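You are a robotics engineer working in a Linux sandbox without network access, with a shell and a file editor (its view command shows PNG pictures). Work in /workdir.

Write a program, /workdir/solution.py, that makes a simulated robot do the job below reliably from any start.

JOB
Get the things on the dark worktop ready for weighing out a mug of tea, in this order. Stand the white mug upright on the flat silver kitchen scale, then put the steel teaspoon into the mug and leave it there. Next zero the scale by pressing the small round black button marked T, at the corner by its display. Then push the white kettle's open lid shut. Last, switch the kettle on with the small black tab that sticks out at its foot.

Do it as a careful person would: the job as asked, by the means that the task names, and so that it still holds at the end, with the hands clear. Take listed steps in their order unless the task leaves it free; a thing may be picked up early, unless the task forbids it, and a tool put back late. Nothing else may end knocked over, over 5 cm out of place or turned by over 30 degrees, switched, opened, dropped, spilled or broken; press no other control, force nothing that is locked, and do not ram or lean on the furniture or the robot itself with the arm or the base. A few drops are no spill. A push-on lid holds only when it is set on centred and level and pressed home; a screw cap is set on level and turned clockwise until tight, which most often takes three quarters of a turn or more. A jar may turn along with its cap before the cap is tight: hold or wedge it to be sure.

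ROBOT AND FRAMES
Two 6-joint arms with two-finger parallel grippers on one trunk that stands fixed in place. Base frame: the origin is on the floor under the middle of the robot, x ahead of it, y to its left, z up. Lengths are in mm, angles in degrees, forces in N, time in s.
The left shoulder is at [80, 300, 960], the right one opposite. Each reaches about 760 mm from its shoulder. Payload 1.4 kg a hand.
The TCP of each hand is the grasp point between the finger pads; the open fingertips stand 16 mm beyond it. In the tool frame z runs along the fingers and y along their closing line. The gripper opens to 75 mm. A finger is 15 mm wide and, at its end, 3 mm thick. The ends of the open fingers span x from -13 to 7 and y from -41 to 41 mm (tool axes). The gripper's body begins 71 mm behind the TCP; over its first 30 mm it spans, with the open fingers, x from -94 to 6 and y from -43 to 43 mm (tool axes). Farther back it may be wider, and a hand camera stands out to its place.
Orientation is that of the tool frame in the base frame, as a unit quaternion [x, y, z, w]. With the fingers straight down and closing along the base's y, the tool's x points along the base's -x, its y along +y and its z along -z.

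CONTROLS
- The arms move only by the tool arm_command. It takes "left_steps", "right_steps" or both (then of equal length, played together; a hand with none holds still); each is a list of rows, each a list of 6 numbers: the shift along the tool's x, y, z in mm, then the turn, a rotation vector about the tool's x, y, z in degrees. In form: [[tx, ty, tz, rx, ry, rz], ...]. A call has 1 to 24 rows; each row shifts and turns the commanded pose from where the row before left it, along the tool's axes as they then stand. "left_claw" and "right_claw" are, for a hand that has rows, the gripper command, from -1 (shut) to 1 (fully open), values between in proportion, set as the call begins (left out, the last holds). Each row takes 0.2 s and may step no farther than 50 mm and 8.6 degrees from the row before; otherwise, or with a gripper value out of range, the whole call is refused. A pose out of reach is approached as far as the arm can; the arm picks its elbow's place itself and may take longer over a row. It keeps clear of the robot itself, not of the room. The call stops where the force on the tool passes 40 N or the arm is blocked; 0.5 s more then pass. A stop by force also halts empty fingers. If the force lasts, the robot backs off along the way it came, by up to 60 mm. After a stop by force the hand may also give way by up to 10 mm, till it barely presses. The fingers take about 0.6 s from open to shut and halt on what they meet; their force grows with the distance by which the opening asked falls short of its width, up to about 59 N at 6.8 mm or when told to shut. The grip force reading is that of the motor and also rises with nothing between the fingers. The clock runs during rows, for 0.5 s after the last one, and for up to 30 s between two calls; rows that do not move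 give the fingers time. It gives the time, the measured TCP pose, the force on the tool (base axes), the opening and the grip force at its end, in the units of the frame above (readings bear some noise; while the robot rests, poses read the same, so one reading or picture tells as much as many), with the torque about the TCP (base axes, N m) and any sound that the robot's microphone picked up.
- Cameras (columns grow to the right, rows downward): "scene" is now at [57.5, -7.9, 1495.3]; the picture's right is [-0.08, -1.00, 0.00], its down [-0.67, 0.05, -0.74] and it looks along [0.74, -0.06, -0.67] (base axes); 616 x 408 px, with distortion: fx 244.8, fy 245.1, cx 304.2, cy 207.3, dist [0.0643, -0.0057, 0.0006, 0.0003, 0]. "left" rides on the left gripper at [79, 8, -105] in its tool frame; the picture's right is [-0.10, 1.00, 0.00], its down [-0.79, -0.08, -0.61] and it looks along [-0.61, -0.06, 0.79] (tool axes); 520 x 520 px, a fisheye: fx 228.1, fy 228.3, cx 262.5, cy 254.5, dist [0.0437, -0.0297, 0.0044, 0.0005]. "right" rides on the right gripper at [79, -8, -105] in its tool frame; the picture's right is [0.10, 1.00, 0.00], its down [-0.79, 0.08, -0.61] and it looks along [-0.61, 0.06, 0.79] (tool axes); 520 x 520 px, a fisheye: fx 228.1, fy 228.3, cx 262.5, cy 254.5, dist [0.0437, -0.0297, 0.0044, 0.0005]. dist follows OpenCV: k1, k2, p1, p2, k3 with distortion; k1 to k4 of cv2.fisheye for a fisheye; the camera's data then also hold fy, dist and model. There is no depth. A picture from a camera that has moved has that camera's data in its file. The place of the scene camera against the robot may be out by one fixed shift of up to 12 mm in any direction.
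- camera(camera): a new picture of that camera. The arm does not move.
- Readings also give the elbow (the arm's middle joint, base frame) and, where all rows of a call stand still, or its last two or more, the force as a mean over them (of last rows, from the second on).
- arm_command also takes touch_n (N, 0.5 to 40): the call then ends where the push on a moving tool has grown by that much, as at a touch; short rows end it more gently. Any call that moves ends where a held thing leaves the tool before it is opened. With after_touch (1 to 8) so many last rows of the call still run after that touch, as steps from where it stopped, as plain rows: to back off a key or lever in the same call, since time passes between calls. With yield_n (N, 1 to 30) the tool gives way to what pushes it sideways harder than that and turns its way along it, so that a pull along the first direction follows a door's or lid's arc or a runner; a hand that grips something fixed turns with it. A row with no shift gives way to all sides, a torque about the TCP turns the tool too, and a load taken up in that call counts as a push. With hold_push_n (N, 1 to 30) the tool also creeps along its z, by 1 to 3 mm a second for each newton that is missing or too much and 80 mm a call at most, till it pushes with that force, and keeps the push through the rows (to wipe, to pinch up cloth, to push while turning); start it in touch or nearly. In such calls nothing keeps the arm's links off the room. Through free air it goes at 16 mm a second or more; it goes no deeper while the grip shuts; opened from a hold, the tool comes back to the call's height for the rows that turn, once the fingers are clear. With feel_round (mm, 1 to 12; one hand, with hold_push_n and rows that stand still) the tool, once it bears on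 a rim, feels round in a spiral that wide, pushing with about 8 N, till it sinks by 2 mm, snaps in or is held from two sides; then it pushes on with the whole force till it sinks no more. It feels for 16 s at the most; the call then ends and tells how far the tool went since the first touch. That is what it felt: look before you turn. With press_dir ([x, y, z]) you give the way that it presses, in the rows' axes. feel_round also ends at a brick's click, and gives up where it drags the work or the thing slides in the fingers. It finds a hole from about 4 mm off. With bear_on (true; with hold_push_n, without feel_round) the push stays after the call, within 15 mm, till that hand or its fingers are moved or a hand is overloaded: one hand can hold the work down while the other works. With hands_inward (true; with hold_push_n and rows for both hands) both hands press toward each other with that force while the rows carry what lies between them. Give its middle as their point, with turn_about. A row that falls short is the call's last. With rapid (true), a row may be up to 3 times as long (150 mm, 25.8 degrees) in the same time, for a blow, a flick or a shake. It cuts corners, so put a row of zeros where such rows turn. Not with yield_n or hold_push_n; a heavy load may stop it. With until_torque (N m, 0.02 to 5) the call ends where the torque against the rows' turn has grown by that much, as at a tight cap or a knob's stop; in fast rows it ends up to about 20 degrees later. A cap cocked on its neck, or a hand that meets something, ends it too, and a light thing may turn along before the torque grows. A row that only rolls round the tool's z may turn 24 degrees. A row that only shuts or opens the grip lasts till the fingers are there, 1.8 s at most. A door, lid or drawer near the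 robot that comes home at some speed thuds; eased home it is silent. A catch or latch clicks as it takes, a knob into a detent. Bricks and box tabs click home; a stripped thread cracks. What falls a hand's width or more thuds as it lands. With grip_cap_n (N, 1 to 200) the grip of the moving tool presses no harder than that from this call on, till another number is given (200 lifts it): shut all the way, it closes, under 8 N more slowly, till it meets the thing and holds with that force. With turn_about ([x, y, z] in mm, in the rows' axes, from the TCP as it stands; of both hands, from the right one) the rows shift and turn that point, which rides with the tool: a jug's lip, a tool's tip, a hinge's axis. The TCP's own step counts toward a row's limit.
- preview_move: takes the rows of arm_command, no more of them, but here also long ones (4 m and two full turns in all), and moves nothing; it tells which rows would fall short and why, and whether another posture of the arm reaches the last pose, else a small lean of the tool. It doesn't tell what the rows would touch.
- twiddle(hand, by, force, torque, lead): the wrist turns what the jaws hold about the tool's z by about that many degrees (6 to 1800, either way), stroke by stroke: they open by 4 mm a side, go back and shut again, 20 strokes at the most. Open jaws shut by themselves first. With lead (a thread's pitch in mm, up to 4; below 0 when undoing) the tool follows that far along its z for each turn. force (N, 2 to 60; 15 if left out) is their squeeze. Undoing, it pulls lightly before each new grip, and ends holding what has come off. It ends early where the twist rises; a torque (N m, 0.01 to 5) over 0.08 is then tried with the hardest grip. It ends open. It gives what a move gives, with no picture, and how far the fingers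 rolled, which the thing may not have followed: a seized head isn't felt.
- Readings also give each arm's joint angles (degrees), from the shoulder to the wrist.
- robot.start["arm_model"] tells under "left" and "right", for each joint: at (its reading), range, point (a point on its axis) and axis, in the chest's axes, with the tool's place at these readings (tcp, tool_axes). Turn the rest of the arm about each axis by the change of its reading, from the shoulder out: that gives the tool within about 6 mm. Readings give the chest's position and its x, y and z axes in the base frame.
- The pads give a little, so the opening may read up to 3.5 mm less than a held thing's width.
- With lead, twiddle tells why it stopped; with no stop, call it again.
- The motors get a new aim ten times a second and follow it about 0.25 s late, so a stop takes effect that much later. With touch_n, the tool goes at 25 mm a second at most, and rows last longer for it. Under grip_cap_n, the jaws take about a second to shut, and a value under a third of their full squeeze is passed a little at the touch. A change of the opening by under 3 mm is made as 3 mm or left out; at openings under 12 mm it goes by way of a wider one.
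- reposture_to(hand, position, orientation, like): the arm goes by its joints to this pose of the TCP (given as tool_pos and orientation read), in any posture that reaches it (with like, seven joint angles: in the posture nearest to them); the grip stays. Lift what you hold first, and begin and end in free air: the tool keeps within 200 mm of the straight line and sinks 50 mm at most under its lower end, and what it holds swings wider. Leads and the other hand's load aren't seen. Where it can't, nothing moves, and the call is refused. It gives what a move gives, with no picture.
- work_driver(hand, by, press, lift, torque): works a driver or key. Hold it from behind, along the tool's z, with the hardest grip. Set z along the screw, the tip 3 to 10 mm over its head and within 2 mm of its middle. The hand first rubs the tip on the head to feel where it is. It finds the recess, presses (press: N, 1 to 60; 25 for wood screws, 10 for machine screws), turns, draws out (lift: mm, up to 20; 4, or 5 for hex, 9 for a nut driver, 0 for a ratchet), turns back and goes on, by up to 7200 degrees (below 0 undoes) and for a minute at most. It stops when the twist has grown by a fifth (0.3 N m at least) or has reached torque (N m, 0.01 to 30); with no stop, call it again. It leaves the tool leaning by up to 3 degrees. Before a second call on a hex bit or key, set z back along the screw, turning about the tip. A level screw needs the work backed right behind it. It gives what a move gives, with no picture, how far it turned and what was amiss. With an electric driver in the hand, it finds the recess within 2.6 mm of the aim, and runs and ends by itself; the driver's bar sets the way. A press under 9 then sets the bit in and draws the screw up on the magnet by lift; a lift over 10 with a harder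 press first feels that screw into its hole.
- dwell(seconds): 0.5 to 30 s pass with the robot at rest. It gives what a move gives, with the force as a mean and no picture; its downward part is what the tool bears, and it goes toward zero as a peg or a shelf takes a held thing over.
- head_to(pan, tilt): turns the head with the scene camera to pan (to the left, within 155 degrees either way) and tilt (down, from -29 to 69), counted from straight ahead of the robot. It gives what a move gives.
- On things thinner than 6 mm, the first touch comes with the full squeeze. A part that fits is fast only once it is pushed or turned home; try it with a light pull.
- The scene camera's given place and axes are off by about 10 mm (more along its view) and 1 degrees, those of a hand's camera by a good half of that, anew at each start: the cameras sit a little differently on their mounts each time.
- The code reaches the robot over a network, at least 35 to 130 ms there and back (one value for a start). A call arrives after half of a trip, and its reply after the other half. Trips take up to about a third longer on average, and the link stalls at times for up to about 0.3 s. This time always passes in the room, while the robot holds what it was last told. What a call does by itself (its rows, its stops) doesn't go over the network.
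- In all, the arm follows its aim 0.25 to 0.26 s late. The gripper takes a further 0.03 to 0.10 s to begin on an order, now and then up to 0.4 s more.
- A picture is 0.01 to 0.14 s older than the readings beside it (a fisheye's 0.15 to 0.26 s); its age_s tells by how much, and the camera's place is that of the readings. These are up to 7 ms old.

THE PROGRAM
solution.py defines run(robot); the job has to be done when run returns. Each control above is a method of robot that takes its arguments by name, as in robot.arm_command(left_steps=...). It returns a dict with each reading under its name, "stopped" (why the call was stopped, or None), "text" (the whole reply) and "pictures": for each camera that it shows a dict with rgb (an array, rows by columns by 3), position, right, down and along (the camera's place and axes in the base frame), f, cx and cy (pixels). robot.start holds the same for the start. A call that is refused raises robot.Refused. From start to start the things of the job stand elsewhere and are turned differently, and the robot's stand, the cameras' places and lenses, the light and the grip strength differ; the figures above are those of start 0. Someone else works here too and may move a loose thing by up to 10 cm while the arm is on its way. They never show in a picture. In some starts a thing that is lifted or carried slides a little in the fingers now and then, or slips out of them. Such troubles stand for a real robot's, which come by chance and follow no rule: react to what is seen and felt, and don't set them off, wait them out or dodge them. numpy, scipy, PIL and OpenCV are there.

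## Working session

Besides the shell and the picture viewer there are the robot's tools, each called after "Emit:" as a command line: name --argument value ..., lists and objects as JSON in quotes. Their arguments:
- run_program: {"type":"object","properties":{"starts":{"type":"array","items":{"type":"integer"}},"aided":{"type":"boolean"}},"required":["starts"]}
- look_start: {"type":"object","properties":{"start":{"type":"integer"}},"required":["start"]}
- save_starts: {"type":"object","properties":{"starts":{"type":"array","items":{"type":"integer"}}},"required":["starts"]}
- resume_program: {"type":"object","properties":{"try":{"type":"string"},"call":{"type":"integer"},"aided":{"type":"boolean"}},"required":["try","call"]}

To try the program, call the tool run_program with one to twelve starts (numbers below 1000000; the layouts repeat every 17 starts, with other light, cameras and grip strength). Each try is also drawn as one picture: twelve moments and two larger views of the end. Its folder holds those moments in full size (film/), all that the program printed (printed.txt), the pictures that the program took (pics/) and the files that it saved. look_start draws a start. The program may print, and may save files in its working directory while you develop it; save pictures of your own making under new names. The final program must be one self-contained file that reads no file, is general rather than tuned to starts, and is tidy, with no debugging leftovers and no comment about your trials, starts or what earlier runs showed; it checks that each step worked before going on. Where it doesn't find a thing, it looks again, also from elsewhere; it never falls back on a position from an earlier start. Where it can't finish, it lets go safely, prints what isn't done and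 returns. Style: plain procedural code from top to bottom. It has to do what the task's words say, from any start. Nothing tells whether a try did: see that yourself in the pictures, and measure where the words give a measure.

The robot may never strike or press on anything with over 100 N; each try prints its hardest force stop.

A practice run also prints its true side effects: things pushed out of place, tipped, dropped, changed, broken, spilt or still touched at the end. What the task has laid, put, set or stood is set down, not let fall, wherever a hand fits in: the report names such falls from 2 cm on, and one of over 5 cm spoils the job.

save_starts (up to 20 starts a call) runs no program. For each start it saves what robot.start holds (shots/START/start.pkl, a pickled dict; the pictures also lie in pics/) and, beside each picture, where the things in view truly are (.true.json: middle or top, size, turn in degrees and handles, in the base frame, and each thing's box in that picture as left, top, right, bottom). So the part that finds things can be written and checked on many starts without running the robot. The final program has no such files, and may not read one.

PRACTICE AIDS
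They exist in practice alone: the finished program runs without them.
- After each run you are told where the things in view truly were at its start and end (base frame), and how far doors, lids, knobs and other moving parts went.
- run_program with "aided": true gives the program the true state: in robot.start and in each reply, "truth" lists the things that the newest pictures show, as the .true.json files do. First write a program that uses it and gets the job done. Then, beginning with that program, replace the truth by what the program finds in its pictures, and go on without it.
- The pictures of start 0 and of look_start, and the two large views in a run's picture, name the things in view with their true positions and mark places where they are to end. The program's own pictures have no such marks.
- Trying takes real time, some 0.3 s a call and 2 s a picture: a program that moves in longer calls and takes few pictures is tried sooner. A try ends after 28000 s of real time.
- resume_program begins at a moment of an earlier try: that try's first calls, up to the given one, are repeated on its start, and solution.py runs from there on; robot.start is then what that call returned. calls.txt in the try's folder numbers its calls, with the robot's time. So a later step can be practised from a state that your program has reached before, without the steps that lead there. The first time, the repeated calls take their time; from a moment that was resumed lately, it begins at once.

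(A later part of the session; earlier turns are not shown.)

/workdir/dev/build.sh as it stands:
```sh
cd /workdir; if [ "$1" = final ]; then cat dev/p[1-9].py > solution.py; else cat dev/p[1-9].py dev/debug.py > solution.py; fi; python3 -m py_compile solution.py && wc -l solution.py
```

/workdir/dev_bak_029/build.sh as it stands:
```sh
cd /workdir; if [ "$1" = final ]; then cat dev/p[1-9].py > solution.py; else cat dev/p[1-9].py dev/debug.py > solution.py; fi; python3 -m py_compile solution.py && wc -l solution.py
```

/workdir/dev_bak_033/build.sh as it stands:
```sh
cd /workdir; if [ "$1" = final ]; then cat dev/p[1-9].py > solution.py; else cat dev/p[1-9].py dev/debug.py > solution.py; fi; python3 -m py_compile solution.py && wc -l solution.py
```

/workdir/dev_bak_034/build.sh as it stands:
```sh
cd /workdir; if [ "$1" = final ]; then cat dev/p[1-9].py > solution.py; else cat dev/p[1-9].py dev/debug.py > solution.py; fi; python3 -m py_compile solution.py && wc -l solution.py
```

```bash
cd /workdir && cat dev/p6.py
```

```text
# ---------------------------------------------------------------- looking for things and carrying them

def looks_round(job, target, asides=(0, 45, -45), **options):
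    return [look_at(job, nearer_hand(target), target, aside, **options) for aside in asides]


def find_spoon(job, views, low, high):
    """The spoon's pose; a doubtful match counts only if it holds in pictures of that very spot."""
    for score, pose in spoon_matches(job, views, low, high)[:2]:
        if 0.88 < score < 1.3:
            spot = origin(pose)
            score, pose = spoon_matches(job, looks_round(job, spot, (25, -25, 0)), spot[:2] - 30, spot[:2] + 30)[0]
        if score > 1.05:
            return pose
    return None


def search(job, thing, near, views=None):
    """Finds a thing anew: round where it should be, from several sides, and failing that all over the worktop."""
    find = {"mug": find_mug, "spoon": find_spoon, "scale": find_scale, "kettle": find_kettle}[thing]
    found = None
    if near is not None:
        views = views or looks_round(job, near if thing == "spoon" else near + 30 * UP)
        found = find(job, views, near[:2] - 150, near[:2] + 150)
    for stations in ((490, 175, 50), (460, 200, -30)):
        if found is None:
            found = find(job, survey(job, *stations)[1:], *WORKTOP)
    if found is None:
        raise Stuck("the %s was not found" % thing)
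    setattr(job, thing, found)


def seen_in_place(job, thing, view):
    """The thing's pose by a close view, or None if it doesn't show where it was."""
    if thing == "spoon":
        score = max(fit_spoon([view], job.spoon, overturned)[0] for overturned in (False, True))
        return job.spoon if score > 0.7 else None
    score, pose = find_round([view], shift(around(0 * UP, 120, 5.0)) @ job.mug, MUG_SHAPE, 1)
    return pose if score > 0.3 and np.linalg.norm(origin(pose) - origin(job.mug)) < 15 else None


def approach(job, thing):
    """Plans a thing's next move and brings the hand up to it, looking for it anew if it doesn't show there."""
    confirmed = False
    for _ in range(ATTEMPTS):
        plan, start = plan_transfer(job, thing), getattr(job, thing)
        reach(job, plan.hand, start @ plan.grip @ shift(-BACK_OFF * UP))
        seen = seen_in_place(job, thing, look(job, plan.hand))
        if seen is not None or confirmed:
            setattr(job, thing, start if seen is None else seen)
            return plan
        search(job, thing, origin(start))
        confirmed = np.linalg.norm(origin(getattr(job, thing)) - origin(start)) < 15
    raise Stuck("the %s does not stay where it is seen" % thing)


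def let_go(job, hand, width):
    exert(job, hand, 0)
    for step in (14, width):
        set_fingers(job, hand, step)
    move(job, hand, shift(10 * UP) @ true_pose(job, hand) @ shift(-BACK_OFF * UP))
    set_fingers(job, hand, FULL_OPENING)


def set_down(job, hand, thing, tool):
    if holding(job, hand) and move(job, hand, shift(-3 * UP) @ tool, SLOW):
        exert(job, hand, -0.5 * (thing == "mug"), job.load[hand][0])


def grasp(job, thing, plan):
    """Grips the thing and lifts it a little; tells whether it sits well, and puts it back if it has slid."""
    hand, start = plan.hand, getattr(job, thing)
    tool = start @ plan.grip
    set_fingers(job, hand, OPENINGS[thing])
    for rise, within in ((LIFT, 4), (0 if thing == "mug" else 12, 2.5)):
        station = start @ shift(rise * UP) @ plan.grip
        move(job, hand, station)
        if miss(job, hand, station) > 15 or not settle(job, hand, station, within):
            return False
    if thing == "spoon":
        move(job, hand, shift(-5 * UP) @ tool, SLOW)
        exert(job, hand, -1)
    set_fingers(job, hand, 0, SQUEEZES[thing])
    width = opening(job, hand)
    if holding(job, hand):
        exert(job, hand, WEIGHTS[thing], origin(invert(plan.held)))
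        if move(job, hand, shift(LIFT * UP) @ tool, SLOW):
            settle(job, hand, shift(LIFT * UP) @ tool, 5)
    if opening(job, hand) < width - 2:
        set_down(job, hand, thing, tool)
        return False
    return holding(job, hand)


def deliver(job, thing, plan):
    """Carries the held thing to the plan's goal, looks, and lowers it; the mug goes back if the scale has moved."""
    hand = plan.hand
    follow(job, hand, carrying_path(job, thing, plan, true_pose(job, hand)), GENTLE, fresh=True)
    view = look(job, hand)
    if not holding(job, hand):
        return
    if thing == "spoon" and plan.kind == "final":
        offset = tip_offset(dict(view, place=job.mount[hand]), plan.held, on_edge=opening(job, hand) < 4)
        plan.held = plan.held @ shift(-offset)
    elif plan.kind == "final" and scale_has_moved(job, [view, look(job, None)]):
        plan.goal, plan.entry, job.scale_moved = job.mug, shift(LIFT * UP) @ job.mug, True
        move(job, hand, plan.entry @ plan.held)
    settle(job, hand, plan.entry @ plan.held, 3)
    set_down(job, hand, thing, plan.goal @ plan.held)


def rake(job, plan):
    """Draws the spoon along the worktop with the shut fingertips."""
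    hand, tool = plan.hand, job.spoon @ plan.grip
    job.rakes += 1
    set_fingers(job, hand, 0)
    move(job, hand, shift(HOVER * UP) @ tool)
    if settle(job, hand, shift(HOVER * UP) @ tool):
        move(job, hand, shift(-3 * UP) @ tool, SLOW)
        exert(job, hand, -1)
        move(job, hand, plan.goal @ plan.grip, SLOW)
        exert(job, hand, 0)
    move(job, hand, shift(35 * UP) @ true_pose(job, hand) @ shift(-30 * UP))
    set_fingers(job, hand, FULL_OPENING)


def transfer(job, thing):
    """One try at moving a thing to its goal or toward it; returns the spot over which it left the hand."""
    plan = approach(job, thing)
    if plan.kind == "rake":
        rake(job, plan)
        return (origin(job.spoon) + origin(plan.goal)) / 2
    if grasp(job, thing, plan):
        deliver(job, thing, plan)
    left = true_pose(job, plan.hand) @ invert(plan.held)
    spot = resting(job, origin(left))
    if thing == "mug":
        job.mug = shift(spot) @ turn(UP, bearing(left[:3, 0]))
    let_go(job, plan.hand, OPENINGS[thing])
    return spot


def press_pose(job, point, yaws, tilts):
    """The hand and pose that best put the shut fingertips on a point, the first yaw and tilt being the wish."""
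    yaw, tilt = combinations(yaws, tilts)
    poses = shift(point) @ pointing(yaw, tilt) @ shift(-FINGERTIP)
    wish = np.abs(wrap(yaw - yaws[0])) / 90 + np.abs(tilt - tilts[0]) / 20
    costs = [crowding(job, wish + strain(job, hand, poses) + strain(job, hand, shift(35 * UP) @ poses), poses,
                      hand_points(0)[4:], 8) for hand in SIDE]
    h, n = cheapest(costs, "reach the control")
    return list(SIDE)[h], poses[n]


def press(job, hand, tool, force):
    """Presses straight down with the shut fingertips at this pose, and draws back."""
    set_fingers(job, hand, 0)
    move(job, hand, shift(10 * UP) @ tool)
    if settle(job, hand, shift(10 * UP) @ tool, 2):
        move(job, hand, shift(-2 * UP) @ tool, SLOW)
        exert(job, hand, -force)
        exert(job, hand, 0)
    move(job, hand, shift(35 * UP) @ tool)
    set_fingers(job, hand, FULL_OPENING)


# ---------------------------------------------------------------- the steps

def map_the_worktop(job):
    for hand in SIDE:
        move(job, hand, shift([-30, 0, 95]) @ true_pose(job, hand), FAST)
    job.reply = job.robot.head_to(pan=-10, tilt=45)
    for stations in ((470, 180, 0), (440, 200, 40), (480, 170, -40)):
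        job.keys, job.kettle, job.scale = [], None, None
        views = survey(job, *stations)
        job.mount = {hand: camera_mount([view for view in views if view["hand"] == hand]) for hand in SIDE}
        if build_map(job, views) and build_map(job, views):
            job.kettle, job.scale = find_kettle(job, views, *WORKTOP), find_scale(job, views, *WORKTOP)
        if job.kettle is not None and job.scale is not None:
            job.mug = find_mug(job, views, *WORKTOP)
            job.spoon = spoon_matches(job, views[1:], *WORKTOP)[0][1]
            return
    raise Stuck("the kettle and the scale were not both found")


def stand_mug_on_scale(job):
    if job.mug is None:
        search(job, "mug", None)
    for _ in range(ATTEMPTS):
        spot = transfer(job, "mug")
        if job.scale_moved:
            job.scale_moved = False
            search(job, "scale", origin(job.scale))
        search(job, "mug", spot)
        if not stands(job.mug):
            search(job, "mug", resting(job, apply(job.mug, MUG_HEIGHT / 2 * UP)))
        if mug_is_on_pan(job):
            return
    raise Stuck("the mug would not get onto the scale")


def put_spoon_in_mug(job):
    spot = None if job.spoon is None else origin(job.spoon)
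    for _ in range(ATTEMPTS):
        search(job, "spoon", spot)
        spot = transfer(job, "spoon")
        if np.linalg.norm(spot - origin(job.mug)) > 90:
            continue
        job.spoon_in = True
        for asides in ((0, 45, -45), (-25, 10, 30)):
            views = looks_round(job, origin(job.mug) + 70 * UP, asides)
            search(job, "mug", origin(job.mug), views)
            if not mug_is_on_pan(job):
                raise Stuck("the mug is no longer on the scale")
            if spoon_is_in_mug(job, views):
                return
        job.spoon_in = False
    raise Stuck("the spoon would not get into the mug")


def zero_scale(job):
    for force in (5, 6, 7, 7):
        button = apply(job.scale, BUTTON)
        yaws = bearing(button - shoulder(nearer_hand(button))) + np.array([0, 15, -15, 30, -30, 50, -50])
        hand, tool = press_pose(job, button, yaws, (25, 35, 45))
        reach(job, hand, shift(35 * UP) @ tool)
        score, seen = find_button([look(job, hand)], button, 12)
        if score > 0.25:
            press(job, hand, shift(seen - button) @ tool, force)
            for aside in (0, -35):
                if display_reads_zero(job, look_at(job, hand, apply(job.scale, DISPLAY), aside, far=170)):
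                    return
        search(job, "scale", origin(job.scale))
    raise Stuck("the display would not read zero")


def switch_tab(job):
    return apply(job.kettle, 111 * heading(TAB_YAW) + 42 * UP)


def look_at_kettle(job):
    search(job, "kettle", origin(job.kettle), looks_round(job, switch_tab(job) + 30 * UP, (-40, 0), slope=40))


def lid_stroke(job):
    """The hand, and its way, that best take the lid down with the fingertips, beside its knob."""
    options = []
    for hand in SIDE:
        side = np.sign(apply(invert(job.kettle), shoulder(hand))[1])
        lids = job.kettle @ shift(HINGE) @ turn(Y, np.r_[107, np.linspace(85, 0, 18)])
        tips = apply(lids, np.array([-68, 30 * side, 14]))
        yaw, tilt = combinations(bearing(tips[9] - shoulder(hand)) + np.array([0, 10, -10]), np.arange(80, 116, 5))
        paths = shift(tips) @ (pointing(yaw, tilt) @ shift(-FINGERTIP))[:, None]
        costs = strain(job, hand, paths).mean(1) + (tilt - 80) / 20 + np.abs(heading(yaw) @ job.kettle[:3, 0])
        options.append((costs.min(), hand, paths[costs.argmin()]))
    return options[cheapest([option[0] for option in options], "reach the lid")[0]][1:]


def shut_lid(job):
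    for attempt in range(4):
        look_at_kettle(job)
        hand, path = lid_stroke(job)
        standoff = path[0] @ shift(-80 * UP)
        reach(job, hand, standoff)
        if attempt == 0 and not lid_stands_open(job, look(job, hand)):
            continue
        set_fingers(job, hand, 0)
        move(job, hand, path[0])
        settle(job, hand, path[0], 4)
        follow(job, hand, np.concatenate([true_pose(job, hand)[None], path[1:]]), SLOW)
        exert(job, hand, -2.5)
        down = true_pose(job, hand)[2, 3] < path[-1][2, 3] + 10
        exert(job, hand, 0)
        for pose in (shift(30 * UP) @ path[-1], path[-1] @ shift(-110 * UP), standoff):
            move(job, hand, pose)
        job.lid_shut = down and not lid_stands_open(job, look(job, hand))
        set_fingers(job, hand, FULL_OPENING)
        if job.lid_shut:
            return
    raise Stuck("the lid would not shut")


def switch_kettle_on(job):
    for force in (5, 6, 7, 7):
        look_at_kettle(job)
        tab = switch_tab(job)
        yaws = bearing(origin(job.kettle) - tab) + np.array([0, 15, -15, 30, -30, 45, -45])
        hand, tool = press_pose(job, tab, yaws, (40, 45, 50, 55))
        standoff = shift(35 * UP) @ tool @ shift(-20 * UP)
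        reach(job, hand, standoff)
        look(job, hand)
        press(job, hand, tool, force)
        move(job, hand, standoff)
        if lamp_is_lit(job, look(job, hand)) or lamp_is_lit(job, look_at(job, hand, tab, far=170, slope=40)):
            return
    raise Stuck("the kettle's lamp would not light")


def withdraw(job, hand):
    """Lowers whatever a hand still holds till it bears on something, lets go, and parks the hand."""
    if holding(job, hand):
        for _ in range(25):
            if lag(job, hand)[2] < -18 or not move(job, hand, shift(-12 * UP) @ true_pose(job, hand), SLOW):
                break
        let_go(job, hand, OPENINGS["spoon"])
    park(job, hand)


def run(robot):
    job = begin(robot)
    to_do = {"stand the mug on the scale": stand_mug_on_scale,
             "put the spoon into the mug": put_spoon_in_mug,
             "zero the scale": zero_scale,
             "shut the kettle's lid": shut_lid,
             "switch the kettle on": switch_kettle_on}
    try:
        map_the_worktop(job)
        for name in list(to_do):
            to_do[name](job)
            del to_do[name]
    except (Stuck, robot.Refused, ValueError, cv2.error) as reason:
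        print("Stopped: %s. Not done: %s." % (reason, ", ".join(to_do)))
    for hand in SIDE:
        try:
            withdraw(job, hand)
        except (Stuck, robot.Refused) as reason:
            print("The %s hand is not parked: %s." % (hand, reason))
```

```bash
cd /workdir && sh dev/build.sh final && diff final_034.py solution.py; grep -nE 'open\(|pickle|truth|import ' solution.py; python3 -m pyflakes solution.py 2>&1 | head
```

```text
1518 solution.py
38c38
< SPOON_TIP = np.array([70.0, 0.0, 7.0])
---
> SPOON_TIP, HANDLE_SLOPE = np.array([70.0, 0.0, 7.0]), 10.0
614,619c614,618
< def spoon_shape(overturned=False):
<     """The spoon as it lies, bowl toward +x: points on its middle line, and its half width at each."""
<     along = [-68, -55, -40, -20, 0, 15, 24, 30, 38, 47, 58, 66]
<     s = np.r_[np.linspace(-67, 21, 24), np.linspace(27, 66, 12)]
<     height = np.interp(s, along, [2, 1.5, 3, 7.5, 11.5, 13.5, 12.5, 11, 9, 9.5, 10, 11])
<     half = np.interp(s, along, [4, 4, 4, 3, 2.5, 2.5, 3.5, 10.5, 14, 14.5, 12, 6.5])
---
> def spoon_shape(overturned=False, s=np.r_[np.linspace(-67, 21, 24), np.linspace(27, 66, 12)]):
>     """The spoon as it lies, bowl toward +x: points on its middle line at x = s, and its half width at each."""
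>     along = [-68, -55, -40, -20, 0, 10, 18, 24, 30, 38, 47, 58, 66, 69]
>     height = np.interp(s, along, [2, 1.5, 3, 7.3, 11, 12.9, 13.7, 12.7, 11.1, 9.5, 9.2, 9.4, 9.5, 9.5])
>     half = np.interp(s, along, [4, 4, 4, 3, 2.5, 2.4, 2.4, 3.5, 10, 13.8, 14.3, 11.8, 6.5, 1.5])
727a727,750
> def tip_offset(view, held, on_edge):
>     """How far the held spoon's tip is, in the tool's axes, from where the grip should have put it.
> 
>     The pinch may roll the spoon onto its edge and let it droop. The hand's camera sees the tip's
>     side well but its distance only roughly, so the offset along the fingers is kept small.
>     """
>     pinch, planned = np.array([2.0, 0, 9]), invert(held)
>     droop, swing, roll, slide, aside = combinations(np.arange(-12, 33, 4), np.arange(-9, 9, 0.6), (0, 180),
>                                                     np.arange(-10, 13, 2), (-1, 0, 1))
>     pitch = np.degrees(np.arctan2(planned[2, 0], planned[0, 0])) + droop
>     poses = (shift(pinch + aside[:, None] * Y) @ turn(Y, HANDLE_SLOPE - pitch) @ turn(UP, swing)
>              @ turn(X, roll + 90 * on_edge) @ turn(Y, HANDLE_SLOPE)
>              @ shift(-spoon_shape(s=apply(held, pinch)[0] - slide)[0]))
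>     middle, half = spoon_shape(s=np.r_[-12:24:3, 24:70:2, 69.0])
>     across = unit(np.cross(X, apply(invert(poses), origin(view["place"]))[:, None] - middle))
>     score, section = 0, np.array([0, 1, 0.5])
>     for side in (across, -across):
>         edge = apply(poses, middle + half[:, 1:2] * section * unit(section * np.minimum(side, Y)))
>         lengths = np.linalg.norm(np.gradient(project(view, edge), axis=1), axis=-1)
>         score += (lengths * np.nan_to_num(along_edge(view, edge, edge + np.gradient(edge, axis=1)) - 0.12)).sum(1)
>     tip = np.average(apply(poses, SPOON_TIP), 0, np.exp((score - score.max()) / 3))
>     return np.clip(tip - apply(planned, SPOON_TIP), [0, -20, -4], [0, 20, 14])
> 
> 
729,730c752,753
<     """Whether one thin rod, leaning on the rim, shows in the views both against the mug's inside and above it."""
<     yaw, reach, lean, askew = combinations(np.arange(0, 360, 3), (26, 29, 32, 35), (0.15, 0.3, 0.45, 0.6),
---
>     """Whether one thin rod shows in the views against the mug's inside, across its far rim, and above that."""
>     yaw, reach, lean, askew = combinations(np.arange(0, 360, 3), (27, 30, 33), (0.15, 0.3, 0.45, 0.6),
733c756
<     rod = reach[:, None, None] * heading(yaw)[:, None] + way * np.linspace(-36, 36, 25)[:, None]
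---
>     rod = reach[:, None, None] * heading(yaw)[:, None] + way * np.linspace(-24, 36, 21)[:, None]
735c758
<     total, count = 0, 6
---
>     total, weight = 0, 12
737,747c760,771
<         sight = origin(view["place"]) - points
<         across = unit(np.cross(way, sight))
<         inside = np.linalg.norm(rod - sight * rod[..., 2:] / sight[..., 2:], axis=-1) < MUG_RADIUS - MUG_WALL - 2
<         on = np.array([shade(view, points + side * across) for side in (-1.5, 0, 1.5)])
<         beside = np.array([shade(view, points + side * across) for side in (-6, 6)])
<         ridge = np.tanh(np.maximum(beside.min(0) - on.min(0), on.max(0) - beside.max(0)) / 0.2)
<         edges = [along_edge(view, points + side * across, points + side * across + way) for side in (2.5, -2.5)]
<         parts = np.array([inside, ~inside & (rod[..., 2] > 0)])
<         total = total + (parts * np.nan_to_num([ridge, np.minimum(*edges) + np.mean(edges, 0)])).sum(-1)
<         count = count + parts.sum(-1)
<     return (total / count).sum(0).max() > 0.48
---
>         sight = unit(origin(view["place"]) - points)
>         across = np.cross(way, sight)
>         strip = points + np.linspace(-6, 6, 9)[:, None, None, None] * unit(across)
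>         light, edges = shade(view, strip), along_edge(view, strip, strip + way)
>         on, beside = light[3:6], light[[0, 8]]
>         ridge = np.tanh(np.maximum(beside.min(0) - on.min(0), on.max(0) - beside.max(0)) / 0.5)
>         score = np.nan_to_num(ridge + edges[1:4].max(0) + edges[5:8].max(0) + edges[2:7].mean(0))
>         radius, high = np.linalg.norm(rod - sight * rod[..., 2:] / sight[..., 2:], axis=-1), rod[..., 2] > 0
>         inside, beyond = radius < MUG_RADIUS - MUG_WALL - 4, radius > MUG_RADIUS + 3
>         parts = np.array([inside, high & ~inside & ~beyond, high & beyond]) * np.linalg.norm(across, axis=-1)
>         total, weight = total + (parts * score).sum(-1), weight + parts.sum(-1)
>     return (total / weight).sum(0).max() > 1.28
1264,1265c1288,1289
<     """Carries the held thing to the plan's goal and lowers it; the mug goes back if the scale has been moved."""
<     hand, entry, goal = plan.hand, plan.entry @ plan.held, plan.goal @ plan.held
---
>     """Carries the held thing to the plan's goal, looks, and lowers it; the mug goes back if the scale has moved."""
>     hand = plan.hand
1270,1275c1294,1301
<     if thing == "mug" and plan.kind == "final" and scale_has_moved(job, [view, look(job, None)]):
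<         goal = job.mug @ plan.held
<         entry, job.scale_moved = shift(LIFT * UP) @ goal, True
<         move(job, hand, entry)
<     settle(job, hand, entry, 3)
<     set_down(job, hand, thing, goal)
---
>     if thing == "spoon" and plan.kind == "final":
>         offset = tip_offset(dict(view, place=job.mount[hand]), plan.held, on_edge=opening(job, hand) < 4)
>         plan.held = plan.held @ shift(-offset)
>     elif plan.kind == "final" and scale_has_moved(job, [view, look(job, None)]):
>         plan.goal, plan.entry, job.scale_moved = job.mug, shift(LIFT * UP) @ job.mug, True
>         move(job, hand, plan.entry @ plan.held)
>     settle(job, hand, plan.entry @ plan.held, 3)
>     set_down(job, hand, thing, plan.goal @ plan.held)
8:from types import SimpleNamespace
10:import cv2
11:import numpy as np
12:from scipy.optimize import least_squares
13:from scipy.spatial import ConvexHull
14:from scipy.spatial.distance import cdist
15:from scipy.spatial.transform import Rotation
785:def lid_stands_open(job, view):
1456:        if attempt == 0 and not lid_stands_open(job, look(job, hand)):
1467:        job.lid_shut = down and not lid_stands_open(job, look(job, hand))
python3.13: No module named pyflakes
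```

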